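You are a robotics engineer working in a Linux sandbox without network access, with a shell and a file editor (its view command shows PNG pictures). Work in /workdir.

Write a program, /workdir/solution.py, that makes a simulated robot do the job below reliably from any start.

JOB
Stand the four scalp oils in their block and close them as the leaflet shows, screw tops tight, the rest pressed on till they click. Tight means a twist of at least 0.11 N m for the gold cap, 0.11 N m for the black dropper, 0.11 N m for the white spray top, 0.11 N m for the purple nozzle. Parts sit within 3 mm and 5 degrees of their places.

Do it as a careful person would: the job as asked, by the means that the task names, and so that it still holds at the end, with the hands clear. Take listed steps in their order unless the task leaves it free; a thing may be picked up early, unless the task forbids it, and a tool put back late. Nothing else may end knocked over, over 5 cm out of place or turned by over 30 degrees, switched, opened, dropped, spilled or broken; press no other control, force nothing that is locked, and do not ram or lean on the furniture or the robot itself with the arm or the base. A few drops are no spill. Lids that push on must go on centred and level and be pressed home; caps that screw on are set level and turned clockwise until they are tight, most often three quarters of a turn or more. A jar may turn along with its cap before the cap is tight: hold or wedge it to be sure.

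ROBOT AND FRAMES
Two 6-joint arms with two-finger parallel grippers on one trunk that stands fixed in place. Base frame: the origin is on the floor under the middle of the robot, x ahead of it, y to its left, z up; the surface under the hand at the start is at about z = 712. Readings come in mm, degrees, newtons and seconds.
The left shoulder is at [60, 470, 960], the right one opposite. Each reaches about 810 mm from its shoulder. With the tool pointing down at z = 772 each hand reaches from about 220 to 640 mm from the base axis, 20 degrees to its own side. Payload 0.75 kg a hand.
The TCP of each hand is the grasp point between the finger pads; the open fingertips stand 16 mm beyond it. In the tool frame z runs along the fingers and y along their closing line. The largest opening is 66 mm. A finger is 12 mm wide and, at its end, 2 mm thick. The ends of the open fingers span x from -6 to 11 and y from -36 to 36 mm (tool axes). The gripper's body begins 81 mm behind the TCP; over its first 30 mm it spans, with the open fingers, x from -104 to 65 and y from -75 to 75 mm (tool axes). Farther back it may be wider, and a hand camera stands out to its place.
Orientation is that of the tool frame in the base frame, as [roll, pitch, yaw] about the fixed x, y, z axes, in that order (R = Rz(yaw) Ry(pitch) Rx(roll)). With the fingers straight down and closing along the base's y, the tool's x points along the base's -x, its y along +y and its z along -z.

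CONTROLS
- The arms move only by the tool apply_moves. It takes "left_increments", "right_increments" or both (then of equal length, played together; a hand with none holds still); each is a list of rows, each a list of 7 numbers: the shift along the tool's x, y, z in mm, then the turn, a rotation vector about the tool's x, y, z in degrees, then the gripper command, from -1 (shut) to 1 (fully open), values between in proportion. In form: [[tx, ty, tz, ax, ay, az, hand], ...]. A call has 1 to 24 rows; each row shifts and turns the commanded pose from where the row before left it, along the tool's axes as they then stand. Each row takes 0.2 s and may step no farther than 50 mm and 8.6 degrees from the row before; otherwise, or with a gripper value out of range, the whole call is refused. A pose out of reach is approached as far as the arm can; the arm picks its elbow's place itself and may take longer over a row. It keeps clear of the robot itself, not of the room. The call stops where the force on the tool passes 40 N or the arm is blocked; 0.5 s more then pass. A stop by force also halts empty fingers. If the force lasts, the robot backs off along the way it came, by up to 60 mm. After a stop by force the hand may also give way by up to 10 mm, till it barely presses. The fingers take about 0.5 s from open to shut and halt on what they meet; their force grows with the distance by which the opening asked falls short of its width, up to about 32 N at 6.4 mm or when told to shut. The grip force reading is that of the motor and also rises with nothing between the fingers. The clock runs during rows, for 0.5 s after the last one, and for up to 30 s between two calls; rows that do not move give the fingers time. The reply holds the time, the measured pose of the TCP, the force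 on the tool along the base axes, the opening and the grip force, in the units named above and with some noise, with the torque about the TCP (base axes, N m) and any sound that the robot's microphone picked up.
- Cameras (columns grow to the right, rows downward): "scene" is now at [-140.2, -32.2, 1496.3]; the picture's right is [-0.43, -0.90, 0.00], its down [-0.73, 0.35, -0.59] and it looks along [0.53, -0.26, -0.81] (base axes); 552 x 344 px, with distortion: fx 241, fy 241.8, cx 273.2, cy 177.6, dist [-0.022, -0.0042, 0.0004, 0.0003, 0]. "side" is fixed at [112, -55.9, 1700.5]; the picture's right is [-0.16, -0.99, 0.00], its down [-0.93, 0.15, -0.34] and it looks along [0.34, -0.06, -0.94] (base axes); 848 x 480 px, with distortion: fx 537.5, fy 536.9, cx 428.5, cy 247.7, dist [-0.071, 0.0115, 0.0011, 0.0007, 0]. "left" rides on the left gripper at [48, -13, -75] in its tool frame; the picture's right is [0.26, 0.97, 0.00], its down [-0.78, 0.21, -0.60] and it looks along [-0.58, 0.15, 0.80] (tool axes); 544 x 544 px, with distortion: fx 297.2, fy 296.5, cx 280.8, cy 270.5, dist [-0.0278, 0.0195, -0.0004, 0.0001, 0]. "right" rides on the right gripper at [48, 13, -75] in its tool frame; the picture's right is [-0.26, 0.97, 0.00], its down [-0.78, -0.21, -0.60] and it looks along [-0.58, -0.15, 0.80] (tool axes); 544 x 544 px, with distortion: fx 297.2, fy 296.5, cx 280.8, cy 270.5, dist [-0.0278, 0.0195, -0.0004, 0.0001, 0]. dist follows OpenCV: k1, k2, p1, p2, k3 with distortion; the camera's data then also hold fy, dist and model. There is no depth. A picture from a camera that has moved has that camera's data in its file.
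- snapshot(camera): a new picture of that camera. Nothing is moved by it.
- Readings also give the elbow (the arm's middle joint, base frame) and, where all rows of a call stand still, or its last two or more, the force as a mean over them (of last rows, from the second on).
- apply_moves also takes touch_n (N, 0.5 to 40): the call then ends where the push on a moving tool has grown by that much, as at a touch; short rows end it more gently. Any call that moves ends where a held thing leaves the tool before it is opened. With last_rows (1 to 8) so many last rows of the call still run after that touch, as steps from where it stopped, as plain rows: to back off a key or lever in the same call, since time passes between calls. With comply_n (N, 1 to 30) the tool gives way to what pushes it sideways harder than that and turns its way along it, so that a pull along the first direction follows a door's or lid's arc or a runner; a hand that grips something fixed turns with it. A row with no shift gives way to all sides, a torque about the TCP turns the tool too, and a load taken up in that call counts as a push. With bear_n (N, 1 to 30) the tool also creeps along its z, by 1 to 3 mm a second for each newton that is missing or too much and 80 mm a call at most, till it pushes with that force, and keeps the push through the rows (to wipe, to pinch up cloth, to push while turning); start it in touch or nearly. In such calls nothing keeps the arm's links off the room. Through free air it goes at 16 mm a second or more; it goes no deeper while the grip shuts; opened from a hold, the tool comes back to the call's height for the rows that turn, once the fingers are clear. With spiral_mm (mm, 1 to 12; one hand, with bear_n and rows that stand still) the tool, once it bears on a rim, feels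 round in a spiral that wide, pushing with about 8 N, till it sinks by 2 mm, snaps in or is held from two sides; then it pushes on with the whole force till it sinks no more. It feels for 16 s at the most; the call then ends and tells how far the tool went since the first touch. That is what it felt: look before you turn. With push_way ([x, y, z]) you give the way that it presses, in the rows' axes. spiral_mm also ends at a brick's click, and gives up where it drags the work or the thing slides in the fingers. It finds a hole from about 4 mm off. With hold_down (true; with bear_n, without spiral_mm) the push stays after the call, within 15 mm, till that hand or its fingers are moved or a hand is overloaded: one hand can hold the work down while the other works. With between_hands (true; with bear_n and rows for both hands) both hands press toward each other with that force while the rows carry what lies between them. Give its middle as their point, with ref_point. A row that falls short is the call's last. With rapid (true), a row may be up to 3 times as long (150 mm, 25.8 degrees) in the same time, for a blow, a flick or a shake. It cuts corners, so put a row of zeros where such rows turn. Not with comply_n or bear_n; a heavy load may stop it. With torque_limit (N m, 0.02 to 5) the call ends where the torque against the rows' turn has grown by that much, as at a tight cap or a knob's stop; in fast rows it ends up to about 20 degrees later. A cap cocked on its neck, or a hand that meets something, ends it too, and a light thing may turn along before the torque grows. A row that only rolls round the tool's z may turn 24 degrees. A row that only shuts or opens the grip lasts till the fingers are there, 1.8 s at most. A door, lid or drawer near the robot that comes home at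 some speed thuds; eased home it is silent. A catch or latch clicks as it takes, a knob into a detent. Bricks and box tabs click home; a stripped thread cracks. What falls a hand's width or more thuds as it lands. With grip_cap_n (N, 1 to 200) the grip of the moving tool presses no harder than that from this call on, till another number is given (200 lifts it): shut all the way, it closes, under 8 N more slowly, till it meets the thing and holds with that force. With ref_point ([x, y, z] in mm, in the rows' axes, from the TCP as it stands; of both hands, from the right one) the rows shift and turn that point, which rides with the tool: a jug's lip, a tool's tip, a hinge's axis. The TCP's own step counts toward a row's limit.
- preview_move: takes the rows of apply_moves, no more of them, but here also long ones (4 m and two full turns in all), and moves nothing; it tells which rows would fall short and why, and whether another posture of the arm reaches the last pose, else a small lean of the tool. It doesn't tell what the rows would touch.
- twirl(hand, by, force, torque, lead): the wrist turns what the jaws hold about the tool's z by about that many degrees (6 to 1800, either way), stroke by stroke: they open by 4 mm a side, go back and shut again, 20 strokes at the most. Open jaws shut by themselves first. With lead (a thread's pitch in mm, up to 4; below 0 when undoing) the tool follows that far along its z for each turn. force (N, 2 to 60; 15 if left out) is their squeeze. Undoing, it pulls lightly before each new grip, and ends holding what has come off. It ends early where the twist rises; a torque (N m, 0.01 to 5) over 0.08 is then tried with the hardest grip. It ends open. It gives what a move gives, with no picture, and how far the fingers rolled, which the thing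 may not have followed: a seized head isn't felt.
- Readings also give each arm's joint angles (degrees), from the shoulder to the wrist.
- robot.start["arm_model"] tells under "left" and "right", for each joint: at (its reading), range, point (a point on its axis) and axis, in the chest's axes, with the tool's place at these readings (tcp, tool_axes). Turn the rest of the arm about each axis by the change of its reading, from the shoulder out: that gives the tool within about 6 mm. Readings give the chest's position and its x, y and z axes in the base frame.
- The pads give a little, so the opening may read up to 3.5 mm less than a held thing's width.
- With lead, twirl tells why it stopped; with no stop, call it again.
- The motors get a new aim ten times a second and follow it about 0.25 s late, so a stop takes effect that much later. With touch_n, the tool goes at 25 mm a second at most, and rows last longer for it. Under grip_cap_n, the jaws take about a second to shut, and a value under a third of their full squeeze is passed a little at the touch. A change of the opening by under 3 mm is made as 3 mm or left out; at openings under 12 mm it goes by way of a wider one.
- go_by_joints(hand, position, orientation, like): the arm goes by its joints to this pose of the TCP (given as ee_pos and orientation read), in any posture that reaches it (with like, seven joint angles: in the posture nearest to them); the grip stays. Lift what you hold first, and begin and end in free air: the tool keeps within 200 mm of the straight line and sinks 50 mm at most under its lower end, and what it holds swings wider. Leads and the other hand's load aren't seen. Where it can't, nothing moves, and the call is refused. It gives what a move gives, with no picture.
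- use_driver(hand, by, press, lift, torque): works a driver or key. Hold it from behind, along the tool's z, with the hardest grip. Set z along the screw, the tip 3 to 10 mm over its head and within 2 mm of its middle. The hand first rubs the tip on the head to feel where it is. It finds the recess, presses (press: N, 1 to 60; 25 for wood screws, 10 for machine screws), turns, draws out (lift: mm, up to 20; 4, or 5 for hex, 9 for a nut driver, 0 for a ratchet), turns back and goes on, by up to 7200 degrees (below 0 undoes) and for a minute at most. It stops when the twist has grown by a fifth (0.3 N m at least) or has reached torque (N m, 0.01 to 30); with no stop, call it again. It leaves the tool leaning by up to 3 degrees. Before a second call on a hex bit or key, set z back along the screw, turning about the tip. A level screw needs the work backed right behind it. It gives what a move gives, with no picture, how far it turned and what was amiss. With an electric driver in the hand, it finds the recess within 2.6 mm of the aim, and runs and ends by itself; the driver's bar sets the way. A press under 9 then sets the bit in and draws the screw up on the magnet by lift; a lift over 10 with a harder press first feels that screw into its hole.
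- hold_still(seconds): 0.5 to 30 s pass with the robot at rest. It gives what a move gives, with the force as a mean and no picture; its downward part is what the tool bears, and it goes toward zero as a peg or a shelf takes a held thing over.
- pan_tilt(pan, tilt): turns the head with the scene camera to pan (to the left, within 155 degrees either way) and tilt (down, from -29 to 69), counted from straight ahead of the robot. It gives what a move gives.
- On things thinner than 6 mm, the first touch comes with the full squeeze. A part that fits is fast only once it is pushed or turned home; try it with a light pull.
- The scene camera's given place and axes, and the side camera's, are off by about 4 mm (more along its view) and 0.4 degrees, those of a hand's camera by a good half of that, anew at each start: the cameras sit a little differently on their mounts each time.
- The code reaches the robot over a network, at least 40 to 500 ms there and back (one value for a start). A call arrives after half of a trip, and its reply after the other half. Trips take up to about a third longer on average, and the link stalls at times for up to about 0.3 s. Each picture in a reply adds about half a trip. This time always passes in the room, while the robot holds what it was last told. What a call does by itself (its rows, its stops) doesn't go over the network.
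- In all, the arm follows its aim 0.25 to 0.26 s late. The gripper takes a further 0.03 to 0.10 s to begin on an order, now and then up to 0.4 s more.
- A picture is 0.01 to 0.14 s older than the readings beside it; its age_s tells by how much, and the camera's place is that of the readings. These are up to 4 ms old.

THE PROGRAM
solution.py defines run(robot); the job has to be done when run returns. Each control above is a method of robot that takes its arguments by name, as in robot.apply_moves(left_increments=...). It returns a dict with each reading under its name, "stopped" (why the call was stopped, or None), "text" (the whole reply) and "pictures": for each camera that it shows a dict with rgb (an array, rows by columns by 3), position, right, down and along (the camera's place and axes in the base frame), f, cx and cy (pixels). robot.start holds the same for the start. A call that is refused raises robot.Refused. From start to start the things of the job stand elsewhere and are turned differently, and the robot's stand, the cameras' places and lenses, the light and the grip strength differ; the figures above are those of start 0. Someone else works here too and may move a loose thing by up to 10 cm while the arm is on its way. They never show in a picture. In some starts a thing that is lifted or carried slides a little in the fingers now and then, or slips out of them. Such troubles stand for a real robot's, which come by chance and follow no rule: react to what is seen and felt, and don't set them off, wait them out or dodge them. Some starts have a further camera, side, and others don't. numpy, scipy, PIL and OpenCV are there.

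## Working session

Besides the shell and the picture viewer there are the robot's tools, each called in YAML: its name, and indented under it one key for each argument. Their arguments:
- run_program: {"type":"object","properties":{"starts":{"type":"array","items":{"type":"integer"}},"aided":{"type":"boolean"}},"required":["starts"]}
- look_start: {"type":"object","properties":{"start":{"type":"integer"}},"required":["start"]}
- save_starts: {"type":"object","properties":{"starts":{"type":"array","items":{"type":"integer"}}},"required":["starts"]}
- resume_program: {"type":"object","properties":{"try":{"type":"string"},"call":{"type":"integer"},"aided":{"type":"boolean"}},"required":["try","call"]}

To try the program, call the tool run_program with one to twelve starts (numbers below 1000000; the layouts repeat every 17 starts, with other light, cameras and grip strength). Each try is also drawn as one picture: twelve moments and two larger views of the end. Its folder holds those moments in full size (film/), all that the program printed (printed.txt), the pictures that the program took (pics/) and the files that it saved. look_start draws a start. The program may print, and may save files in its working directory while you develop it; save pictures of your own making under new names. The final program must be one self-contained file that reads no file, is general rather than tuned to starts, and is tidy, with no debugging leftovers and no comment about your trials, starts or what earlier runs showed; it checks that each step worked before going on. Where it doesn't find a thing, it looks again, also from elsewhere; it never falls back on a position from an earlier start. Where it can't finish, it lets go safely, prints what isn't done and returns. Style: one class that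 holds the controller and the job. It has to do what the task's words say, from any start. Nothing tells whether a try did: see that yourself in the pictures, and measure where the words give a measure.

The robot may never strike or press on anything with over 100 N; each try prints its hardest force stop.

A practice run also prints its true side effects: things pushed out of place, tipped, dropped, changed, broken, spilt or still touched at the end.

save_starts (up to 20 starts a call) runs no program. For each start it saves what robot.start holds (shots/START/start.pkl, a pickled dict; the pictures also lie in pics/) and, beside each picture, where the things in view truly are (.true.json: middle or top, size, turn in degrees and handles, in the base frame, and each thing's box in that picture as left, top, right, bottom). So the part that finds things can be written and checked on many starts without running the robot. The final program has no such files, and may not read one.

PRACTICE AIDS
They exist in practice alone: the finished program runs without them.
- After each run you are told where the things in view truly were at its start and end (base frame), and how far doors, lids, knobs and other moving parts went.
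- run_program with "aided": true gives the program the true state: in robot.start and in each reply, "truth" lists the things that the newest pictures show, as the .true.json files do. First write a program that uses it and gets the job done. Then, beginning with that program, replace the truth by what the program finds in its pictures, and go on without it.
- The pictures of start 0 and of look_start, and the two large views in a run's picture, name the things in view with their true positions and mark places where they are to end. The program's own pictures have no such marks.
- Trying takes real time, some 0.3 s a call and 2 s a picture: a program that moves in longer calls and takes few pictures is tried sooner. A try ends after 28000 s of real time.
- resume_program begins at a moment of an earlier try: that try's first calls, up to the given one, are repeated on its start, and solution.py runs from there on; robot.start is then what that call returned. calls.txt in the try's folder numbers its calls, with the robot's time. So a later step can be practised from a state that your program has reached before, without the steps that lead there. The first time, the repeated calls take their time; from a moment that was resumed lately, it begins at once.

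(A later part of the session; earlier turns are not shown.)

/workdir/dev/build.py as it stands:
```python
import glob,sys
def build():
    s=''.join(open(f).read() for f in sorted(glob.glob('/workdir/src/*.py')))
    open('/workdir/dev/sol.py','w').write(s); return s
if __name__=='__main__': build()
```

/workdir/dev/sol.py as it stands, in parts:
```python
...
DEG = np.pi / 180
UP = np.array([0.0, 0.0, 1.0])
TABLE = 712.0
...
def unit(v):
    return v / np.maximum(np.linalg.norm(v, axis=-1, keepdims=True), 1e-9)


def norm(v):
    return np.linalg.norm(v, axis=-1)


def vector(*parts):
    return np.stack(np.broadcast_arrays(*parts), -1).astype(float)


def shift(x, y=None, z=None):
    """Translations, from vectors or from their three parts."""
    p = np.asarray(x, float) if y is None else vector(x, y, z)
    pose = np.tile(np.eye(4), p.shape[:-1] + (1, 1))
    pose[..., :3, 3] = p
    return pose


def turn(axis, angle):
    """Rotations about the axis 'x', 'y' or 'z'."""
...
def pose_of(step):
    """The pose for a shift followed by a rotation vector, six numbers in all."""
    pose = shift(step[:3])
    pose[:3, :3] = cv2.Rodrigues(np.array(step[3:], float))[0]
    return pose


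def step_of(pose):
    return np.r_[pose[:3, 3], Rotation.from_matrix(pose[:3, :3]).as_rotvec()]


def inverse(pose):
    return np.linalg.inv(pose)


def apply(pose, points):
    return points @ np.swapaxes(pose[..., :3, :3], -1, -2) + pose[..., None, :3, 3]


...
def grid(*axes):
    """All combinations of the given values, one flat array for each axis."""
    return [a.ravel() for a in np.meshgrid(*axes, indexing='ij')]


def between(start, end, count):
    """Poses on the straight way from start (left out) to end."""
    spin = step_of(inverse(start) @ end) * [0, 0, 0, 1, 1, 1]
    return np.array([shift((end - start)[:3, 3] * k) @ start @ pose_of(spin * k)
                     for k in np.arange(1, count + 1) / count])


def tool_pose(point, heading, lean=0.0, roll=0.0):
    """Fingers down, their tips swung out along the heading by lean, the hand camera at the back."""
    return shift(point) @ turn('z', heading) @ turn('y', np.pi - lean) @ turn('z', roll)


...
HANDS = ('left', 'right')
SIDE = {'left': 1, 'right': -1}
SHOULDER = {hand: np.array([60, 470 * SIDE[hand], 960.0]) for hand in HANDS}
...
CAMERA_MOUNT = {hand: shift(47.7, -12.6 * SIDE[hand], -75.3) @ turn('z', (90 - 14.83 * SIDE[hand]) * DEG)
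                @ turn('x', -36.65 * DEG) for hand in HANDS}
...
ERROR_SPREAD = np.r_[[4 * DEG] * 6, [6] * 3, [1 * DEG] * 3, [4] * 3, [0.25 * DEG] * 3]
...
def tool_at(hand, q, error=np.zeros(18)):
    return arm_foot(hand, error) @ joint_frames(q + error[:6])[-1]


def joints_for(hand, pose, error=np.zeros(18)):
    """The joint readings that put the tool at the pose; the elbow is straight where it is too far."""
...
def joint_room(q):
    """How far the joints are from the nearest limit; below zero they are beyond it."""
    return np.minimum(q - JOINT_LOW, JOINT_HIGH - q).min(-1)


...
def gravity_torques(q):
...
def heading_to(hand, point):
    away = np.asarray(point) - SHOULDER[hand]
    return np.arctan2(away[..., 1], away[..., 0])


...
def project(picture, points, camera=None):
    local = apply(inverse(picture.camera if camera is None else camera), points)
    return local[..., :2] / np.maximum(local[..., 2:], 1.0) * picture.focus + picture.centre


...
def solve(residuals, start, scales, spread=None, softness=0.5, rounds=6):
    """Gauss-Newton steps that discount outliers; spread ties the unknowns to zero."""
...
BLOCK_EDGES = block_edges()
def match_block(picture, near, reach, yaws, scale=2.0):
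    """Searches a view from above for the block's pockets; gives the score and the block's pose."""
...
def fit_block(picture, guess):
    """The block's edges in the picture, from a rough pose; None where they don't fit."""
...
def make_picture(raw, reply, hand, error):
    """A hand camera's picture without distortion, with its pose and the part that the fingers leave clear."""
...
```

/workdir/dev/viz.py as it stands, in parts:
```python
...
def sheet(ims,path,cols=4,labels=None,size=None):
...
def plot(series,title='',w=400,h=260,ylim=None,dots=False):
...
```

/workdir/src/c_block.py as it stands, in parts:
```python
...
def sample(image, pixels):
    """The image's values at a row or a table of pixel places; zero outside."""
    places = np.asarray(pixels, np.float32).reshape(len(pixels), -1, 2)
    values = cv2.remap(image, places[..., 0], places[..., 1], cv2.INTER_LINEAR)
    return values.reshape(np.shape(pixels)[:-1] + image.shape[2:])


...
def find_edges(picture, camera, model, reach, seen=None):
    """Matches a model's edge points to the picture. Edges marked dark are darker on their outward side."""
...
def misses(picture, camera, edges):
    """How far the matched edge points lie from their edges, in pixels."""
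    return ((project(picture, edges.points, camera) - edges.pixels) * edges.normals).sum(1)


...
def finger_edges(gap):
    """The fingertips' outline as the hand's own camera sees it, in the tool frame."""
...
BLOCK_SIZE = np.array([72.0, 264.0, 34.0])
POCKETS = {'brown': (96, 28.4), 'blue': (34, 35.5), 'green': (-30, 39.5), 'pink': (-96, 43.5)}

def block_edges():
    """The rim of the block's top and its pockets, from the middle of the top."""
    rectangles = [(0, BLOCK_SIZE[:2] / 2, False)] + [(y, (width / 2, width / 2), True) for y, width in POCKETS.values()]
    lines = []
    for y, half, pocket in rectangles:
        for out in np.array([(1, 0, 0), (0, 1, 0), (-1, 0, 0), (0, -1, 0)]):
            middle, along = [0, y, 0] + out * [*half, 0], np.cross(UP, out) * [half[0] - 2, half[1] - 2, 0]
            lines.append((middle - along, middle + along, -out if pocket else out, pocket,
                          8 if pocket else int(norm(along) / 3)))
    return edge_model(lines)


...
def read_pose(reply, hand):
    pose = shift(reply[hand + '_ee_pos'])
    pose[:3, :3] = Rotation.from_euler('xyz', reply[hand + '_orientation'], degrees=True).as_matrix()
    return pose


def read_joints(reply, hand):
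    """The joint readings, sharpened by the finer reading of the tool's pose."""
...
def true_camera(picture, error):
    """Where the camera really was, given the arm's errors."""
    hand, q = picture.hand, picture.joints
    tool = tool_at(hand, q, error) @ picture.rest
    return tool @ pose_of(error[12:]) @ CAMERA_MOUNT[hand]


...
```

View /workdir/tmp/a.png

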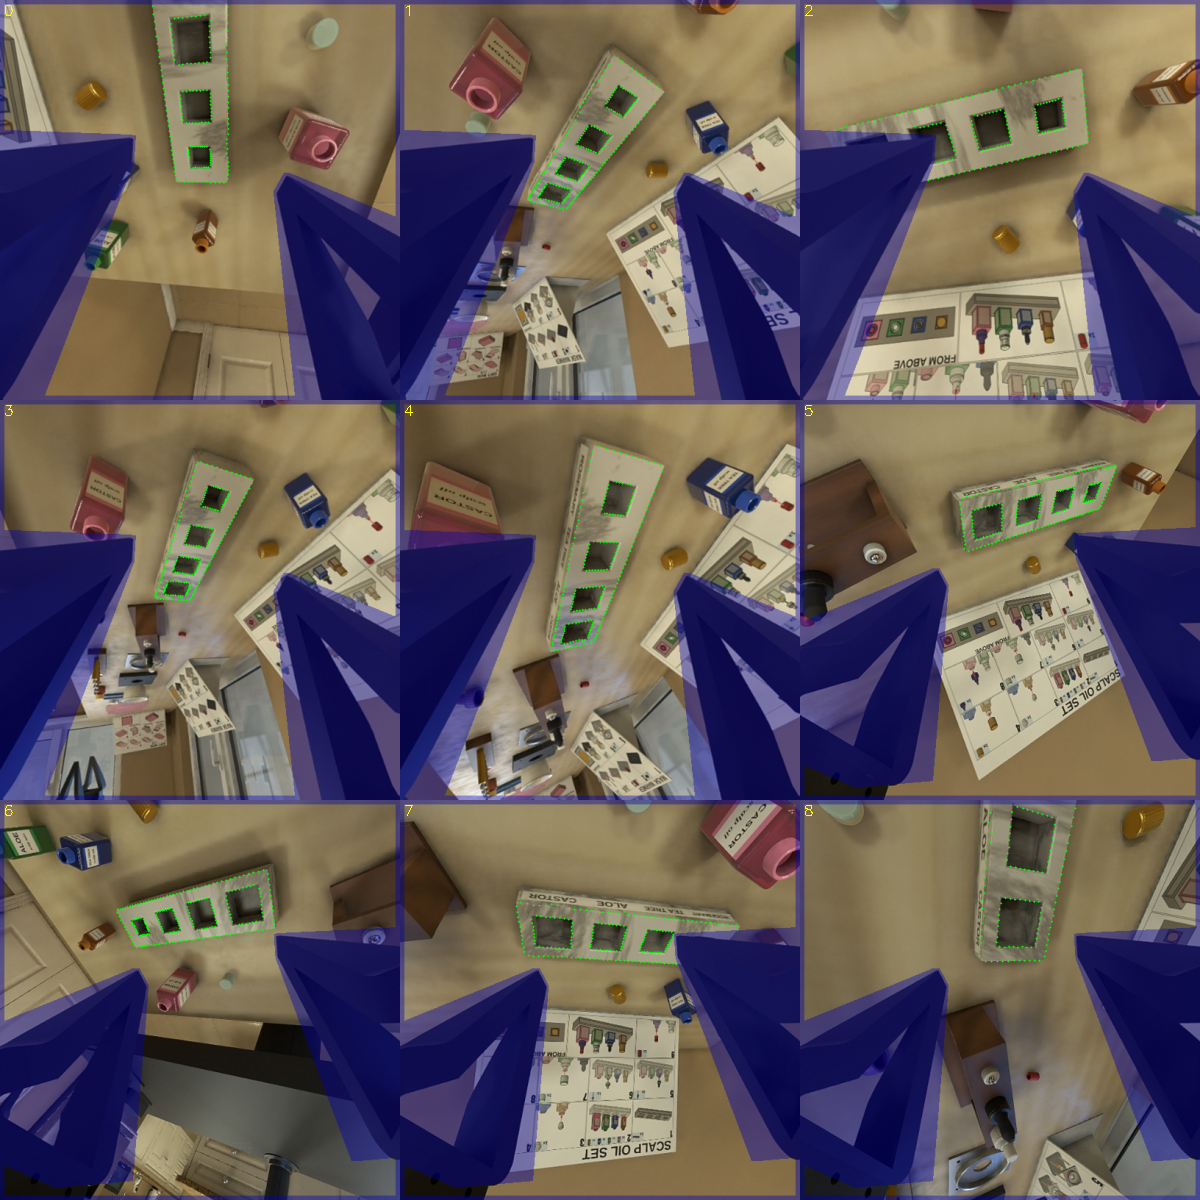

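```bash
cd /workdir; cat > tmp/t2.py <<'E'
import sys,time; sys.path.insert(0,'dev')
from sol import *
import pickle,kin,viz
np.set_printoptions(precision=2,suppress=True,linewidth=200)
L=[l for l in pickle.load(open('runs/005_start5/log.pkl','rb')) if l['tag']=='block']; C=pickle.load(open('tmp/cal5.pkl','rb'))
V=[]
for l in L:
    c=C[l['cam']]; e=np.zeros(18); e[12:15]=c[9:12]; e[15:]=c[6:9]*DEG
    p=make_picture(l['pic'],l['read'],l['cam'],e); s,g=match_block(p,[446,90],70,np.arange(-12,13,2)*DEG); E=fit_block(p,g)
    idx=[np.argmin(norm(BLOCK_EDGES.points-x)) for x in E.points]; E.out=BLOCK_EDGES.outward[idx]; E.dark=BLOCK_EDGES.dark[idx]; V.append((p,E))
def pts(E,g):
    return E.points+np.where(E.dark[:,None],-E.out*g[0]+UP*g[1],E.out*g[2])
def res(x):
    return np.concatenate([((project(p,pts(E,x[:3]),pose_of(x[3+6*k:9+6*k])@E.camera)-E.pixels)*E.normals).sum(1) for k,(p,E) in enumerate(V)])
x=solve(res,np.zeros(3+6*len(V)),np.r_[1,1,1,[1,1,1,DEG,DEG,DEG]*len(V)],rounds=5,softness=.3); print(x[:3],np.median(abs(res(x))),np.median(abs(res(x*0))))
# residual in mm against viewing angle
A=[];B=[];Dk=[]
r=res(x);i=0
for k,(p,E) in enumerate(V):
    eye=E.camera[:3,3]; d=eye-E.points; a=np.degrees(np.arctan2((d*E.out).sum(1),d[:,2])); A+=list(a); B+=list(r[i:i+len(a)]*norm(d)/297); Dk+=list(E.dark); i+=len(a)
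A,B,Dk=map(np.array,(A,B,Dk))
viz.sheet([viz.plot([(A[Dk],B[Dk])],'pocket',600,400,(-2,2),True),viz.plot([(A[~Dk],B[~Dk])],'rim',600,400,(-2,2),True)],'tmp/a.png',2)
E
python3 tmp/t2.py
```

```text
[ 0.07 -1.26 -0.05] 0.1181604989761366 0.2295279898282992
```

View /workdir/tmp/a.png

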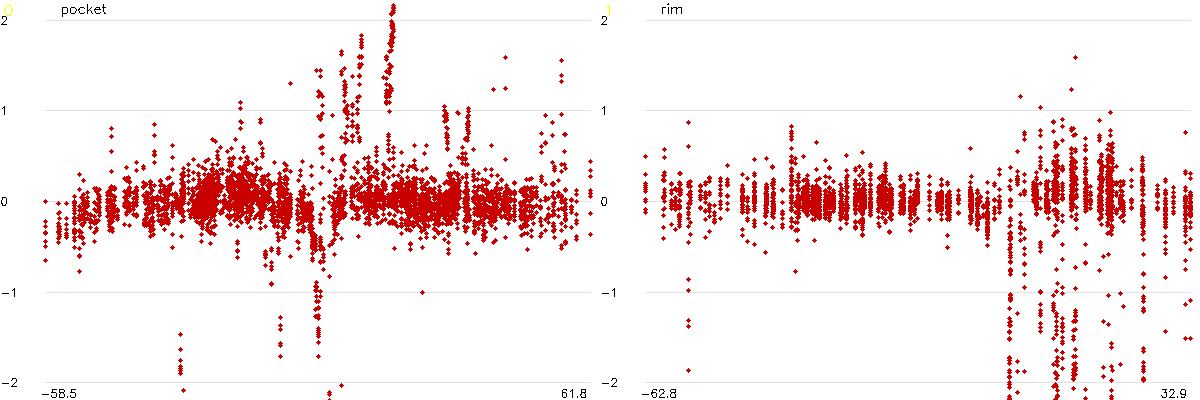

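```bash
cd /workdir; python3 - <<'E'
s=open('src/c_block.py').read()
s=s.replace("POCKETS = {'brown': (96, 28.4), 'blue': (34, 35.5), 'green': (-30, 39.5), 'pink': (-96, 43.5)}","POCKETS = {'brown': (96, 28.5), 'blue': (34, 35.5), 'green': (-30, 39.5), 'pink': (-96, 43.5)}")
s=s.replace("middle, along = [0, y, 0] + out * [*half, 0], np.cross(UP, out) * [half[0] - 2, half[1] - 2, 0]","middle = [0, y, -1.3 if pocket else 0] + out * [*half, 0]\n            along = np.cross(UP, out) * [half[0] - 2, half[1] - 2, 0]")
open('src/c_block.py','w').write(s)
E
cat > src/b_gripper.py <<'E'


# ---------------------------------------------------------------- the gripper and what it may hit

OPEN = 66.0


def box_points(xs, ys, zs, pitch=22):
    """Points on the faces of a box."""
    axes = [np.linspace(low, high, int(np.ceil((high - low) / pitch)) + 1) for low, high in (xs, ys, zs)]
    points = vector(*grid(*axes))
    return points[((points == points.min(0)) | (points == points.max(0))).any(1)]


GRIPPER_BODY = np.concatenate([box_points((-25, 25), (-76, 76), (-97, -73), 26),
                               box_points((38, 65), (-26, 26), (-92, -69), 27),
                               box_points((-112, -60), (-23, 23), (-140, -93), 27),
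                               box_points((-27, 27), (-27, 27), (-230, -130), 54)])


def gripper_points(gap):
    """Points on the outside of the gripper, in the tool frame."""
    z = np.array([16, 8, 0, -8, -18, -30, -42, -55, -70])
    levels = (-70, -55, -14, 0, 16)
    back, front, thick = (np.interp(z, levels, v) for v in
                          ((-28, -28, -11, -6, -1.4), (31, 31, 16, 12, 8.4), (30, 27, 14, 8, 1.5)))
    fingers = [vector(x, side * (gap / 2 + y), z) for side in (-1, 1)
               for x, y in ((back, 0), (front, 0), (back / 2 + 1, thick), (front / 2 + 1, thick))]
    return np.concatenate(fingers + [GRIPPER_BODY])


def box(pose, size, radius=0.0):
    """An obstacle around the pose's origin; radius rounds its edges along z."""
    return Record(into=inverse(pose), centre=pose[:3, 3], half=np.asarray(size, float) / 2, radius=radius)


def clearance(points, obstacles):
    """The least distance of each set of points from the obstacles, up to 50 mm."""
    least = np.full(points.shape[:-1], 50.0)
    for thing in obstacles:
        reach = np.abs(thing.into[:3, :3].T) @ thing.half + 50
        near = (np.abs(points - thing.centre) < reach).all(-1)
        beyond = np.abs(apply(thing.into, points[near])) - thing.half + [thing.radius, thing.radius, 0]
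        aside = norm(np.maximum(beyond[:, :2], 0)) + np.minimum(beyond[:, :2].max(1), 0) - thing.radius
        beyond = vector(aside, beyond[:, 2])
        least[near] = np.minimum(least[near], norm(np.maximum(beyond, 0)) + np.minimum(beyond.max(1), 0))
    return least.min(-1)


def view_poses(hand, target, distances, leans, rolls=range(-180, 180, 30), headings=(0,), above=16):
    """Tool poses from which the hand camera sees the target, that many degrees above its axis."""
    distance, lean, roll, heading = grid(distances, leans, rolls, headings)
    poses = tool_pose(target, heading_to(hand, target) + heading * DEG, lean * DEG, roll * DEG)
    sight = CAMERA_MOUNT[hand] @ turn('x', above * DEG) @ shift(0, 0, distance)
    return poses @ shift(-sight[:, :3, 3])
E
cat > src/m_robot.py <<'E'


# ---------------------------------------------------------------- the robot and its job

class Failed(Exception):
    """A step did not work."""


class OilSet:
    """Drives the two arms and assembles the set."""

    def __init__(self, robot):
        self.robot = robot
        self.reply = robot.start
        self.arms = {hand: Record(error=np.zeros(18), aim=read_pose(self.reply, hand), way=np.zeros(6),
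                                  goal=read_joints(self.reply, hand), gap=OPEN, views=[], fingers=[], load=None)
                     for hand in HANDS}
        self.block = None

    # ------------------------------------------------------------ moving

    def joints(self, hand):
        return read_joints(self.reply, hand)

    def tool(self, hand):
        """Where the tool really is."""
        return tool_at(hand, self.joints(hand), self.arms[hand].error)

    def solve_joints(self, hand, poses):
        return joints_for(hand, poses, self.arms[hand].error)

    @staticmethod
    def lag(q, way):
        """How far the joints stay behind their aim, from gravity and from friction against the way they turn."""
        load = gravity_torques(q)
        sag = np.array([0, 0.162 * load[1], 0.11 * load[2], 0, 0.15 * load[4], 0])
        friction = np.array([0.15, 0.12 * abs(load[1]), 0.45, 0.15, 0.2, 0.13])
        return (friction * way - sag) * DEG

    def play(self, hand, goals, gap=None, rest=1, **options):
        """Takes the joints through the goals, one row each; gives why it was stopped, if it was."""
        arm = self.arms[hand]
        arm.gap = arm.gap if gap is None else float(np.clip(gap, 0, OPEN))
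        steps = []
        for goal in goals:
            arm.way = np.clip(arm.way + (goal - arm.goal) / (0.03 * DEG), -1, 1)
            arm.goal = goal
            aim = tool_at(hand, goal + self.lag(goal, arm.way))
            step = step_of(inverse(arm.aim) @ aim)
            count = int(max(norm(step[:3]) / 49, norm(step[3:]) / (8.5 * DEG))) + 1
            for pose in between(arm.aim, aim, count):
                steps.append(step_of(inverse(arm.aim) @ pose))
                arm.aim = pose
        rows = [[*map(float, step / [1, 1, 1, DEG, DEG, DEG]), arm.gap / OPEN * 2 - 1]
                for step in steps + [np.zeros(6)] * rest]
        for first in range(0, len(rows), 24):
            self.reply = self.robot.apply_moves(**{hand + '_increments': rows[first:first + 24]}, **options)
            if self.reply['stopped']:
                arm.aim, arm.goal = read_pose(self.reply, hand), self.joints(hand)
                return self.reply['stopped']
        return None

    def joint_path(self, hand, start, end, pace=42.0):
        """Joint goals from start (left out) to end, each within a row's step of the one before."""
        shares = np.linspace(0, 1, 41)
        poses = tool_at(hand, start + (end - start) * shares[:, None])
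        turns = Rotation.from_matrix((inverse(poses[:-1]) @ poses[1:])[:, :3, :3]).magnitude()
        cost = np.cumsum(np.r_[0, np.maximum(norm(np.diff(poses[:, :3, 3], axis=0)) / pace, turns / (8 * DEG)) + 1e-6])
        marks = np.linspace(0, cost[-1], int(cost[-1]) + 2)[1:]
        return start + (end - start) * np.interp(marks, cost, shares)[:, None]

    def line_path(self, hand, end, pace=15.0):
        """Joint goals that take the tool straight to the pose."""
        arm = self.arms[hand]
        start = tool_at(hand, arm.goal, arm.error)
        step = step_of(inverse(start) @ end)
        count = int(max(norm(step[:3]) / pace, norm(step[3:]) / (min(pace, 16) * DEG / 2))) + 1
        return self.solve_joints(hand, between(start, end, count))

    def offset(self, hand, pose):
        """How far the tool is from the pose, with a degree counted as a millimetre."""
        return norm(step_of(inverse(self.tool(hand)) @ pose) / [1, 1, 1, DEG, DEG, DEG])

    # ------------------------------------------------------------ looking

    def snapshot(self, hand):
        raw = self.robot.snapshot(camera=hand)['pictures'][hand]
        return make_picture(raw, self.reply, hand, self.arms[hand].error)

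    def fit_fingers(self, picture):
        """Matches the fingertips in the picture, which tells how the camera sits on the gripper."""
        arm, model = self.arms[picture.hand], finger_edges(picture.gap)
        seat = arm.error[12:]
        for reach in (22, 12, 6, 3):
            edges = find_edges(picture, pose_of(seat) @ CAMERA_MOUNT[picture.hand], model, reach, np.ones_like(picture.clear))
            seat = solve(lambda x: misses(picture, pose_of(x) @ CAMERA_MOUNT[picture.hand], edges), seat,
                         ERROR_SPREAD[12:], ERROR_SPREAD[12:], reach / 4)
        arm.fingers.append((picture, edges))
        arm.error[12:] = seat

    def calibrate(self):
        """Fits both arms' errors and the block's place to all matched edges."""
        def unpack(x):
            return {'left': x[:18], 'right': x[18:36]}, shift(x[36], x[37], self.block[2, 3]) @ turn('z', x[38])

        def residuals(x):
            errors, block = unpack(x)
            parts = []
            for hand, arm in self.arms.items():
                parts += [misses(p, inverse(block) @ true_camera(p, errors[hand]), e) for p, e in arm.views]
                parts += [misses(p, pose_of(errors[hand][12:]) @ CAMERA_MOUNT[hand], e) for p, e in arm.fingers]
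            return np.concatenate(parts)

        x = np.r_[self.arms['left'].error, self.arms['right'].error,
                  self.block[:2, 3], np.arctan2(self.block[1, 0], self.block[0, 0])]
        spread = np.r_[ERROR_SPREAD, ERROR_SPREAD, np.inf, np.inf, np.inf]
        for softness, rounds in ((20, 2), (3, 1), (0.5, 3)):
            x = solve(residuals, x, np.minimum(spread, np.r_[[9] * 38, DEG]), spread / 4, softness, rounds)
        errors, self.block = unpack(x)
        for hand, arm in self.arms.items():
            arm.error = errors[hand].copy()
        return np.median(np.abs(residuals(x)))

    def learn_from_block(self, picture):
        """Adds a view of the block to the calibration."""
        if self.block is None:
            score, guess = match_block(picture, (480, 50), 320, np.arange(0, 360, 3) * DEG)
        else:
            yaw = np.arctan2(self.block[1, 0], self.block[0, 0])
            score, guess = match_block(picture, self.block[:3, 3], 90, yaw + np.arange(-16, 17, 2) * DEG)
        edges = fit_block(picture, guess) if score > 0.35 else None
        if edges is None:
            return False
        if self.block is None:
            self.block = shift(guess[:3, 3]) @ turn('z', np.arctan2(guess[1, 0], guess[0, 0]))
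        self.arms[picture.hand].views.append((picture, edges))
        self.calibrate()
        return True

    def go(self, hand, q, **kw):
        return self.play(hand, self.joint_path(hand, self.arms[hand].goal, q), **kw)

    def park(self, hand):
        self.go(hand, self.solve_joints(hand, tool_pose(SHOULDER[hand] + [230, 0, 70], 0)), rest=0)

    def block_views(self, hand, picture, count):
        """Postures as unlike as can be that show the block from a safe height."""
        centre = self.block[:3, 3]
        poses = view_poses(hand, centre, (210, 260, 320), (-15, 0, 15, 30, 45, 60), range(-180, 180, 20), range(-80, 81, 20))
        q = self.solve_joints(hand, poses)
        good = joint_room(q) > 12 * DEG
        poses, q = poses[good], q[good]
        body = apply(poses, gripper_points(OPEN)[::3])
        pixels = project(picture, apply(self.block, BLOCK_EDGES.points[::6]), poses @ CAMERA_MOUNT[hand])
        steep = unit((poses @ CAMERA_MOUNT[hand])[:, :3, 3] - centre)[:, 2]
        q = q[(body[..., 2].min(1) > TABLE + 165) & (body[..., 0].max(1) < centre[0] + 110) & (steep > 0.62)
              & (sample(picture.clear, pixels).mean(1) > 0.85)]
        chosen = [picture.joints]
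        for _ in range(count if len(q) else 0):
            chosen.append(q[norm((q[:, None] - chosen) * [2, 1.5, 1.5, 1, 1, 0.6]).min(1).argmax()])
        route = [chosen.pop(0)]
        while chosen:
            route.append(chosen.pop(int(norm(np.array(chosen) - route[-1]).argmin())))
        return route[1:]

    def find_block(self, hand):
        for x, y in ((470, 50), (470, 200), (470, -100), (350, 50)):
            poses = view_poses(hand, np.array([x, y, TABLE + BLOCK_SIZE[2]]), (380,), (10, 20, 30), (0,))
            q = self.solve_joints(hand, poses)
            self.go(hand, q[(joint_room(q) > 10 * DEG).argmax()], gap=OPEN, rest=2)
            picture = self.snapshot(hand)
            self.fit_fingers(picture)
            if self.learn_from_block(picture):
                return picture
        raise Failed('the block was not found')
E
cat > solution.py <<'E'
import sys,pickle,time; sys.path.insert(0,'/workdir/dev')
from sol import *
np.set_printoptions(precision=2,suppress=True,linewidth=200)
class P(OilSet):
    log=[]
    def snapshot(s,hand):
        r=s.robot.snapshot(camera=hand); raw=r['pictures'][hand]
        s.log.append(dict(hand=hand,raw=dict(raw),reply={k:v for k,v in s.reply.items() if k not in('pictures','truth','arm_model','text')},truth=r.get('truth'),tag=s.tag))
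        return make_picture(raw,s.reply,hand,s.arms[hand].error)
def run(robot):
    s=P(robot); s.log=[]; s.tag='block'; M=[]
    for h in HANDS: s.park(h)
    for h in HANDS:
        p=s.find_block(h); n=0
        for q in s.block_views(h,p,9):
            s.go(h,q,rest=2); n+=s.learn_from_block(s.snapshot(h))
        print(h,n,s.reply['time_s'],s.calibrate(),s.block[:2,3]); print(s.arms[h].error/np.r_[[DEG]*6,1,1,1,[DEG]*3,1,1,1,[DEG]*3])
        rng=np.random.default_rng(1)
        for k in range(12):
            while True:
                pt=np.array([rng.uniform(300,520),SIDE[h]*rng.uniform(-150,300),920]); T=tool_pose(pt,heading_to(h,pt)+rng.uniform(-.5,.5),rng.uniform(0,50)*DEG,rng.uniform(-2,2))
                q=s.solve_joints(h,T)
                if joint_room(q)>0 and (k%2 or q[2]<70*DEG) and joint_room(s.solve_joints(h,shift(0,0,-30)@T))>0 and apply(T,gripper_points(66))[:,2].min()>885: break
            s.go(h,q); a=s.arms[h]
            def rec(tag): M.append(dict(h=h,k=k,tag=tag,t=s.reply['time_s'],goal=a.goal.copy(),q=s.joints(h),way=a.way.copy(),aim=a.aim.copy(),f=s.reply[h+'_ft_force'],m=s.reply[h+'_torque']))
            rec('go'); s.play(h,[],rest=1); rec('rest')
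            if k<3: s.reply=robot.hold_still(seconds=8); rec('hold')
            for i in range(3):
                a.way=np.clip((a.goal-s.joints(h))/(.05*DEG),-1,1); s.play(h,[a.goal]); rec('fix')
            s.play(h,s.line_path(h,shift(0,0,-30)@T,8)); rec('down')
            s.play(h,s.line_path(h,T,8)); rec('up')
        s.park(h)
    pickle.dump(s.log,open('log.pkl','wb')); pickle.dump(M,open('M.pkl','wb'))
E
python3 dev/build.py
```

```text
(no output)
```

run_program:
  starts: [5,0,3]
  aided: true

```text
start 5: the program ran to its end; ended at 463 s after 221 calls; force stops 0; side effects: none; picture: runs/008_start5/film.png
truly, at the start (base frame, mm): brown square bottle middle [444.0, 304.0, 752.0], turned 31.0 degrees; blue square bottle middle [570.0, 216.0, 752.0], turned 146.0 degrees; green square bottle middle [618.0, 338.0, 760.0], turned -14.0 degrees; pink square bottle middle [317.0, 157.0, 762.0], turned -107.0 degrees; roller ball plug middle [409.0, -142.0, 795.0], turned 13.0 degrees; gold cap middle [590.0, 107.0, 724.0], turned -65.0 degrees; black dropper middle [422.0, -196.0, 787.0], turned 13.0 degrees; white spray top middle [435.0, -249.0, 776.0], turned 13.0 degrees; clear spray cover middle [313.0, 62.0, 724.0], turned 140.0 degrees; purple nozzle middle [290.0, -161.0, 723.0], turned -65.0 degrees; red tip cap middle [530.0, -261.0, 719.0], turned 71.0 degrees; dropper stand middle [422.0, -196.0, 752.0], turned -77.0 degrees; marble bottle block middle [446.0, 90.0, 729.0], turned -90.0 degrees; brass leg middle [296.0, -400.0, 765.0], turned 0.0 degrees; brass leg middle [296.0, -450.0, 765.0], turned 0.0 degrees
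truly, at the end (base frame, mm): brown square bottle middle [444.0, 304.0, 752.0], turned 31.0 degrees; blue square bottle middle [570.0, 216.0, 752.0], turned 146.0 degrees; green square bottle middle [618.0, 338.0, 760.0], turned -14.0 degrees; pink square bottle middle [317.0, 157.0, 762.0], turned -107.0 degrees; roller ball plug middle [409.0, -142.0, 795.0], turned 13.0 degrees; gold cap middle [590.0, 107.0, 724.0], turned -65.0 degrees; black dropper middle [422.0, -196.0, 787.0], turned 13.0 degrees; white spray top middle [435.0, -249.0, 776.0], turned 13.0 degrees; clear spray cover middle [313.0, 62.0, 724.0], turned 140.0 degrees; purple nozzle middle [290.0, -161.0, 723.0], turned -65.0 degrees; red tip cap middle [530.0, -261.0, 719.0], turned 71.0 degrees; brass leg middle [296.0, -450.0, 765.0], turned 0.0 degrees; brass leg middle [296.0, -500.0, 765.0], turned 0.0 degrees; brass leg middle [296.0, -400.0, 765.0], turned 0.0 degrees; brass leg middle [296.0, -550.0, 765.0], turned 0.0 degrees; leg block middle [296.0, -475.0, 722.0], turned -90.0 degrees
left 9 67.0 0.14635908368398987 [439.82  80.9 ]
[-0.02  0.12  0.33 -3.1  -0.7  -3.43  0.   -0.    1.99 -0.2   0.04 -0.   -0.94 -0.66  7.93 -0.05  0.18 -0.01]
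right 9 291.9 0.15500192072182403 [446.75  91.32]
[-1.11  0.38 -0.16  4.09 -0.63 -6.82  0.02 -3.46  2.78  0.41  0.13 -0.07  2.42 -0.12 -2.45 -0.09  0.09  0.01]

start 0: the program ran to its end; ended at 407 s after 222 calls; force stops 0; side effects: none; picture: runs/008_start0/film.png
truly, at the start (base frame, mm): brown square bottle middle [453.0, -65.0, 752.0], turned 140.0 degrees; blue square bottle middle [659.0, 83.0, 752.0], turned -73.0 degrees; green square bottle middle [455.0, 94.0, 760.0], turned 139.0 degrees; pink square bottle middle [654.0, -18.0, 762.0], turned -118.0 degrees; roller ball plug middle [556.0, -213.0, 795.0], turned 1.0 degrees; gold cap middle [357.0, -182.0, 724.0], turned -89.0 degrees; black dropper middle [557.0, -268.0, 787.0], turned 1.0 degrees; white spray top middle [558.0, -323.0, 776.0], turned 1.0 degrees; clear spray cover middle [388.0, 4.0, 724.0], turned -151.0 degrees; purple nozzle middle [617.0, -442.0, 723.0], turned 8.0 degrees; red tip cap middle [459.0, -173.0, 719.0], turned 151.0 degrees; dropper stand middle [557.0, -268.0, 752.0], turned -89.0 degrees; brass leg middle [396.0, -500.0, 765.0], turned 0.0 degrees; marble bottle block middle [546.0, -10.0, 729.0], turned -90.0 degrees; brass leg middle [396.0, -550.0, 765.0], turned 0.0 degrees; brass leg middle [396.0, -600.0, 765.0], turned 0.0 degrees
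truly, at the end (base frame, mm): brown square bottle middle [453.0, -65.0, 752.0], turned 140.0 degrees; blue square bottle middle [659.0, 83.0, 752.0], turned -73.0 degrees; green square bottle middle [455.0, 94.0, 760.0], turned 139.0 degrees; pink square bottle middle [654.0, -18.0, 762.0], turned -118.0 degrees; roller ball plug middle [556.0, -213.0, 795.0], turned 1.0 degrees; gold cap middle [357.0, -182.0, 724.0], turned -89.0 degrees; black dropper middle [557.0, -268.0, 787.0], turned 1.0 degrees; white spray top middle [558.0, -323.0, 776.0], turned 1.0 degrees; clear spray cover middle [388.0, 4.0, 724.0], turned -151.0 degrees; purple nozzle middle [617.0, -442.0, 723.0], turned 8.0 degrees; red tip cap middle [459.0, -173.0, 719.0], turned 151.0 degrees; brass leg middle [396.0, -500.0, 765.0], turned 0.0 degrees; brass leg middle [396.0, -550.0, 765.0], turned 0.0 degrees; brass leg middle [396.0, -600.0, 765.0], turned 0.0 degrees; brass leg middle [396.0, -650.0, 765.0], turned 0.0 degrees; leg block middle [396.0, -575.0, 722.0], turned -90.0 degrees
left 9 53.0 0.163257226270703 [532.02 -17.87]
[-0.02  0.53  0.19 -2.14  2.04 -4.39 -0.   -0.    0.5  -0.28 -0.38 -0.   -2.36  3.12  2.89 -0.05 -0.34 -0.13]
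right 9 252.8 0.1824161909350019 [547.01  -1.44]
[ 0.84  0.61 -0.12  0.37 -2.78  0.58 -0.35 -1.82  1.99  0.13 -0.32  0.05 -3.24 -0.07  1.32 -0.29 -0.14  0.2 ]

start 3: the program ran to its end; ended at 416 s after 223 calls; force stops 0; side effects: none; picture: runs/008_start3/film.png
truly, at the start (base frame, mm): brown square bottle middle [563.0, 222.0, 752.0], turned -43.0 degrees; blue square bottle middle [358.0, 483.0, 752.0], turned 70.0 degrees; green square bottle middle [311.0, 235.0, 760.0], turned -37.0 degrees; pink square bottle middle [335.0, 407.0, 762.0], turned 57.0 degrees; roller ball plug middle [529.0, -10.0, 795.0], turned 15.0 degrees; gold cap middle [446.0, -105.0, 724.0], turned -11.0 degrees; black dropper middle [543.0, -63.0, 787.0], turned 15.0 degrees; white spray top middle [557.0, -116.0, 776.0], turned 15.0 degrees; clear spray cover middle [356.0, -214.0, 724.0], turned -121.0 degrees; purple nozzle middle [546.0, 125.0, 723.0], turned 32.0 degrees; red tip cap middle [434.0, -40.0, 719.0], turned -10.0 degrees; white bowl middle [456.0, -800.0, 744.0], turned 0.0 degrees; red candle cup middle [296.0, -735.0, 727.0], turned 0.0 degrees; beeswax candle middle [296.0, -815.0, 732.0], turned 0.0 degrees; warmer base middle [446.0, -610.0, 722.0], turned -90.0 degrees; blue dish middle [396.0, -930.0, 719.0], turned 0.0 degrees
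truly, at the end (base frame, mm): brown square bottle middle [563.0, 222.0, 752.0], turned -43.0 degrees; blue square bottle middle [358.0, 483.0, 752.0], turned 70.0 degrees; green square bottle middle [311.0, 235.0, 760.0], turned -37.0 degrees; pink square bottle middle [335.0, 407.0, 762.0], turned 57.0 degrees; roller ball plug middle [529.0, -10.0, 795.0], turned 15.0 degrees; gold cap middle [446.0, -105.0, 724.0], turned -11.0 degrees; black dropper middle [543.0, -63.0, 787.0], turned 15.0 degrees; white spray top middle [557.0, -116.0, 776.0], turned 15.0 degrees; clear spray cover middle [356.0, -214.0, 724.0], turned -121.0 degrees; purple nozzle middle [546.0, 125.0, 723.0], turned 32.0 degrees; red tip cap middle [434.0, -40.0, 719.0], turned -10.0 degrees; brass leg middle [296.0, -450.0, 765.0], turned 0.0 degrees; brass leg middle [296.0, -400.0, 765.0], turned 0.0 degrees; brass leg middle [296.0, -350.0, 765.0], turned 0.0 degrees; brass leg middle [296.0, -300.0, 765.0], turned 0.0 degrees; leg block middle [296.0, -375.0, 722.0], turned -90.0 degrees
left 9 57.4 0.18582942557221074 [444.67 181.79]
[ 0.03 -0.34  0.22 -2.64 -0.97  0.27  0.01 -0.    0.85 -0.05  0.27  0.    0.52 -0.92 -1.81 -0.16 -0.11  0.05]
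right 9 264.6 0.17143885867557448 [448.71 188.6 ]
[-0.14  0.12 -0.38  0.35 -0.18  1.71 -0.08 -1.46 -0.79  0.08  0.17 -0.01 -0.66  2.11 -3.4  -0.25  0.2   0.05]
```

```bash
cd /workdir; cat > tmp/t3.py <<'E'
import sys,time; sys.path.insert(0,'dev')
from sol import *
import pickle,viz
np.set_printoptions(precision=2,suppress=True,linewidth=200)
print(pickle.load(open('tmp/cal5.pkl','rb')))
M=[m for s in (5,0,3) for m in pickle.load(open(f'runs/008_start{s}/M.pkl','rb'))]
for m in M[:36]:
    print(m['k'],m['tag'].ljust(4),'%.0f'%m['t'],'elb %.0f'%(m['goal'][2]/DEG),(m['q']-m['goal'])/DEG,m['way'].round(0),(tool_at(m['h'],m['q'])-tool_at(m['h'],m['goal']))[:3,3],m['f'])
for lo,hi in((20,45),(45,70),(70,180)):
  for tag in('go','rest','fix','down','up'):
    E=np.array([np.r_[(turn('z',-m['goal'][0])@(tool_at(m['h'],m['q'])-tool_at(m['h'],m['goal'])))[:3,3],(m['q']-m['goal'])/DEG] for m in M if m['tag']==tag and lo<=m['goal'][2]/DEG<hi])
    print(lo,tag,len(E),E.mean(0),E.std(0))
E
python3 tmp/t3.py
```

```text
{'left': array([ 0.88,  0.52,  0.24, -3.07, -0.79, -3.57,  0.02,  0.17, -0.05, -1.01, -0.56,  8.09, -0.23,  0.45,  0.05,  1.54,  2.49,  8.56]), 'right': array([-1.13, -0.34,  0.1 ,  4.04, -0.66, -6.88, -0.06,  0.15, -0.05,  2.08, -0.08, -1.33,  0.1 ,  1.06, -0.07,  1.53, -4.06,  7.45])}
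0 go   73 elb 63 [ 0.15 -0.92 -0.32 -0.31  0.18  0.15] [ 1.  1. -1. -1.  1.  1.] [ 1.2  -0.58 10.47] [-5.0, 4.7, -1.3]
0 rest 74 elb 63 [ 0.15 -0.83 -0.37 -0.33  0.18  0.16] [ 1.  1. -1. -1.  1.  1.] [ 1.35 -0.73  9.99] [-5.0, 3.9, -0.9]
0 hold 82 elb 63 [ 0.16 -0.72 -0.61 -0.33  0.28  0.17] [ 1.  1. -1. -1.  1.  1.] [ 1.8  -1.09 10.17] [-2.7, 2.3, 0.5]
0 fix  84 elb 63 [-0.03 -0.67 -0.47 -0.11  0.17  0.01] [-1.  1.  1.  1. -1. -1.] [ 0.91 -1.73  8.96] [-0.6, -0.9, 0.6]
0 fix  85 elb 63 [-0.04 -0.65 -0.43 -0.09  0.14  0.  ] [ 1.  1.  1.  1. -1. -0.] [ 0.86 -1.67  8.59] [-0.6, 0.7, 1.3]
0 fix  86 elb 63 [-0.03 -0.57 -0.41 -0.11  0.17  0.  ] [ 1.  1.  1.  1. -1. -0.] [ 0.67 -1.49  7.68] [-2.9, 2.8, 1.1]
0 down 88 elb 66 [-0.04 -0.8  -0.48 -0.04  0.45 -0.16] [ 1.  1.  1. -1. -1.  1.] [ 0.82 -1.45 10.08] [0.3, -1.3, 1.4]
0 up   90 elb 63 [-0.01 -0.61 -1.   -0.25  0.62  0.08] [ 1. -1. -1.  1.  1. -1.] [ 1.18 -2.3  11.16] [0.5, -0.9, -2.5]
1 go   93 elb 57 [-0.11 -0.26 -1.64 -0.06  0.8   0.45] [-1.  1. -1.  1. -1. -1.] [ 1.15 -3.97 13.39] [-2.5, 5.3, 0.9]
1 rest 94 elb 57 [-0.1  -0.26 -1.64 -0.09  0.7   0.44] [-1.  1. -1.  1. -1. -1.] [ 1.25 -4.18 13.49] [-3.3, 5.8, 0.6]
1 hold 103 elb 57 [-0.1  -0.11 -1.81 -0.08  0.63  0.46] [-1.  1. -1.  1. -1. -1.] [ 1.6  -4.79 13.12] [-1.0, 3.2, 0.7]
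1 fix  104 elb 57 [-0.07 -0.01 -1.64  0.12  0.72  0.13] [ 1.  1.  1.  1. -1. -1.] [ 1.96 -3.6  10.68] [0.7, -1.5, 1.1]
1 fix  106 elb 57 [ 0.01 -0.04 -1.23 -0.12  0.57  0.22] [ 1.  0.  1. -1. -1. -1.] [ 1.63 -2.47  8.2 ] [2.6, -5.8, 1.5]
1 fix  107 elb 57 [ 0.01 -0.05 -1.12 -0.01  0.35  0.15] [-0.  1.  1.  1. -1. -1.] [ 1.9 -2.6  8. ] [0.8, -2.3, 1.8]
1 down 109 elb 60 [-0.02 -0.44 -1.12  0.17  0.94 -0.01] [ 0.  1.  1.  1. -1. -1.] [ 1.87 -1.81 11.36] [0.7, -1.9, 1.8]
1 up   111 elb 57 [ 0.   -0.4  -1.63  0.31  1.06 -0.06] [-0. -1. -1. -1.  1.  1.] [ 2.76 -2.18 14.46] [0.8, -0.7, -4.0]
2 go   113 elb 43 [-0.29 -0.04 -1.87  0.1   1.05  0.31] [-1.  1. -1. -1.  1.  1.] [-1.31 -3.79 11.94] [-4.6, 9.0, -0.4]
2 rest 114 elb 43 [-0.29  0.02 -1.98  0.13  1.12  0.24] [-1.  1. -1. -1.  1.  1.] [-1.2  -3.84 11.96] [-4.9, 8.2, -1.1]
2 hold 123 elb 43 [-0.29  0.14 -2.18  0.1   1.2   0.27] [-1.  1. -1. -1.  1.  1.] [-1.1  -4.13 11.77] [-1.8, 4.7, 0.3]
2 fix  124 elb 43 [-0.22  0.03 -1.97  0.08  1.16  0.09] [ 1. -1.  1. -1. -1. -1.] [-0.62 -3.39 11.64] [1.5, -4.1, -1.3]
2 fix  125 elb 43 [-0.21 -0.07 -1.58  0.06  0.72  0.03] [ 1. -1.  1. -1. -1. -1.] [-0.62 -3.53 10.91] [5.7, -10.3, -0.3]
2 fix  127 elb 43 [-0.21 -0.17 -0.9   0.13  0.36 -0.34] [ 1.  1.  1. -1. -1. -1.] [-1.04 -2.65  7.83] [0.5, -1.6, 1.8]
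2 down 128 elb 46 [-0.2  -0.19 -1.33  0.63  0.79 -0.26] [ 1.  1.  1.  1. -1. -1.] [ 0.74 -2.72 10.67] [0.4, -1.1, 2.7]
2 up   130 elb 43 [-0.13 -0.56 -1.31  0.23  0.69  0.22] [ 1. -1. -1. -1.  1.  1.] [ 0.46 -2.49 15.01] [0.8, -0.9, -3.1]
3 go   132 elb 83 [-0.01 -0.67 -0.39  0.22  0.12 -0.12] [ 1. -1.  1.  1. -1.  1.] [ 1.26 -1.54  9.67] [3.6, -6.3, -1.5]
3 rest 133 elb 83 [ 0.   -0.71 -0.32  0.23  0.03 -0.12] [ 1. -1.  1.  1. -1.  1.] [ 1.26 -1.47  9.8 ] [2.9, -8.2, -2.1]
3 fix  134 elb 83 [-0.05 -0.67 -0.16  0.53 -0.06 -0.25] [-0.  1.  1. -1. -1.  1.] [ 0.92 -1.18  8.62] [1.3, 0.2, 2.0]
3 fix  136 elb 83 [ 0.07 -0.48 -0.19 -0.1   0.02  0.25] [ 1.  1.  1. -1.  1.  1.] [ 1.08 -0.68  6.32] [-0.6, 1.6, 0.2]
3 fix  137 elb 83 [ 0.06 -0.41 -0.22  0.33  0.41 -0.23] [-1.  1.  1.  1. -0. -1.] [1.47 0.47 5.26] [-2.4, 3.8, 1.1]
3 down 139 elb 85 [-0.02 -0.66 -0.52  0.81  0.36 -0.42] [-1.  1.  1.  1. -1. -1.] [ 2.36 -1.67 10.15] [0.0, -1.4, 1.9]
3 up   141 elb 83 [-0.11 -0.73 -0.84  0.17  0.53 -0.02] [-1. -1. -1. -1.  1.  1.] [ 1.07 -2.82 12.65] [0.0, -1.2, -3.6]
4 go   143 elb 60 [-0.16 -0.61 -1.08  0.61  0.91 -0.46] [ 1.  1. -1. -1.  1. -1.] [ 0.1  -2.07 12.66] [-3.8, 6.4, -0.3]
4 rest 144 elb 60 [-0.15 -0.48 -1.22  0.6   0.91 -0.51] [ 1.  1. -1. -1.  1. -1.] [ 0.46 -2.38 12.16] [-3.4, 6.3, -0.3]
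4 fix  145 elb 60 [-0.14 -0.42 -0.63  0.37  0.45 -0.24] [ 1.  1.  1. -1. -1.  1.] [-0.24 -1.68  8.24] [-3.2, 4.9, 0.1]
4 fix  146 elb 60 [-0.12 -0.39 -0.63  0.36  0.43 -0.22] [ 1.  1.  1. -1. -1.  1.] [ 0.04 -1.58  7.95] [-2.5, 4.8, -0.2]
4 fix  148 elb 60 [-0.11 -0.38 -0.63  0.36  0.46 -0.21] [ 1.  1.  1. -1. -1.  1.] [ 0.05 -1.51  7.79] [-2.8, 4.9, -0.2]
20 go 6 [ 1.92 -0.76  8.52 -0.01 -0.05 -1.29 -0.32  0.74  0.21] [1.5  1.76 6.23 0.23 0.22 0.94 0.71 0.54 0.2 ]
20 rest 6 [ 2.03 -0.77  8.55 -0.01 -0.03 -1.34 -0.32  0.74  0.2 ] [1.5  1.73 6.22 0.24 0.22 0.92 0.74 0.53 0.19]
20 fix 18 [ 1.26 -0.45  6.51 -0.01 -0.23 -0.58 -0.13  0.24  0.02] [1.29 1.56 4.51 0.13 0.2  0.87 0.55 0.51 0.17]
20 down 1 [ 2.21  0.62 12.11  0.13 -0.46 -1.15 -0.43  0.84  0.51] [0. 0. 0. 0. 0. 0. 0. 0. 0.]
20 up 6 [ 2.44 -0.66 11.11 -0.01 -0.27 -1.24 -0.24  0.53  0.19] [0.99 2.3  6.48 0.09 0.42 0.56 0.7  0.29 0.15]
45 go 43 [ 1.84 -0.88  8.79 -0.01 -0.42 -0.74 -0.27  0.39  0.06] [1.59 2.04 5.05 0.23 0.36 0.73 0.68 0.46 0.4 ]
45 rest 43 [ 1.97 -0.86  8.76 -0.01 -0.39 -0.78 -0.27  0.39  0.05] [1.59 1.98 5.06 0.22 0.35 0.73 0.67 0.45 0.4 ]
45 fix 129 [ 1.44 -0.6   6.4  -0.   -0.31 -0.5  -0.2   0.22  0.01] [1.29 1.34 3.94 0.1  0.25 0.55 0.61 0.31 0.3 ]
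45 down 42 [ 1.94 -0.74  8.23 -0.03 -0.42 -0.62 -0.18  0.35  0.01] [1.4  1.62 5.47 0.07 0.36 0.58 0.79 0.38 0.47]
45 up 43 [ 1.98 -0.91 10.17 -0.02 -0.5  -0.81 -0.26  0.44  0.08] [1.4  1.61 5.27 0.06 0.38 0.74 0.69 0.48 0.34]
70 go 23 [ 1.15 -0.7   6.69 -0.07 -0.58 -0.21 -0.04  0.13 -0.12] [1.38 1.62 5.36 0.16 0.45 0.39 1.28 0.37 1.02]
70 rest 23 [ 1.03 -0.69  6.79 -0.07 -0.62 -0.16 -0.04  0.09 -0.12] [1.33 1.59 5.36 0.16 0.46 0.39 1.27 0.39 1.  ]
70 fix 69 [ 0.72 -0.61  5.64 -0.03 -0.55 -0.09 -0.26  0.07  0.07] [0.95 1.25 3.8  0.13 0.35 0.21 1.08 0.25 0.87]
70 down 29 [ 1.57 -0.57  7.07 -0.04 -0.62 -0.27 -0.22  0.21 -0.03] [1.61 1.7  4.74 0.13 0.36 0.43 1.44 0.39 1.28]
70 up 23 [ 1.49 -0.71  7.47 -0.05 -0.59 -0.35 -0.18  0.25 -0.04] [1.28 1.9  4.95 0.16 0.37 0.31 1.15 0.28 0.9 ]
```

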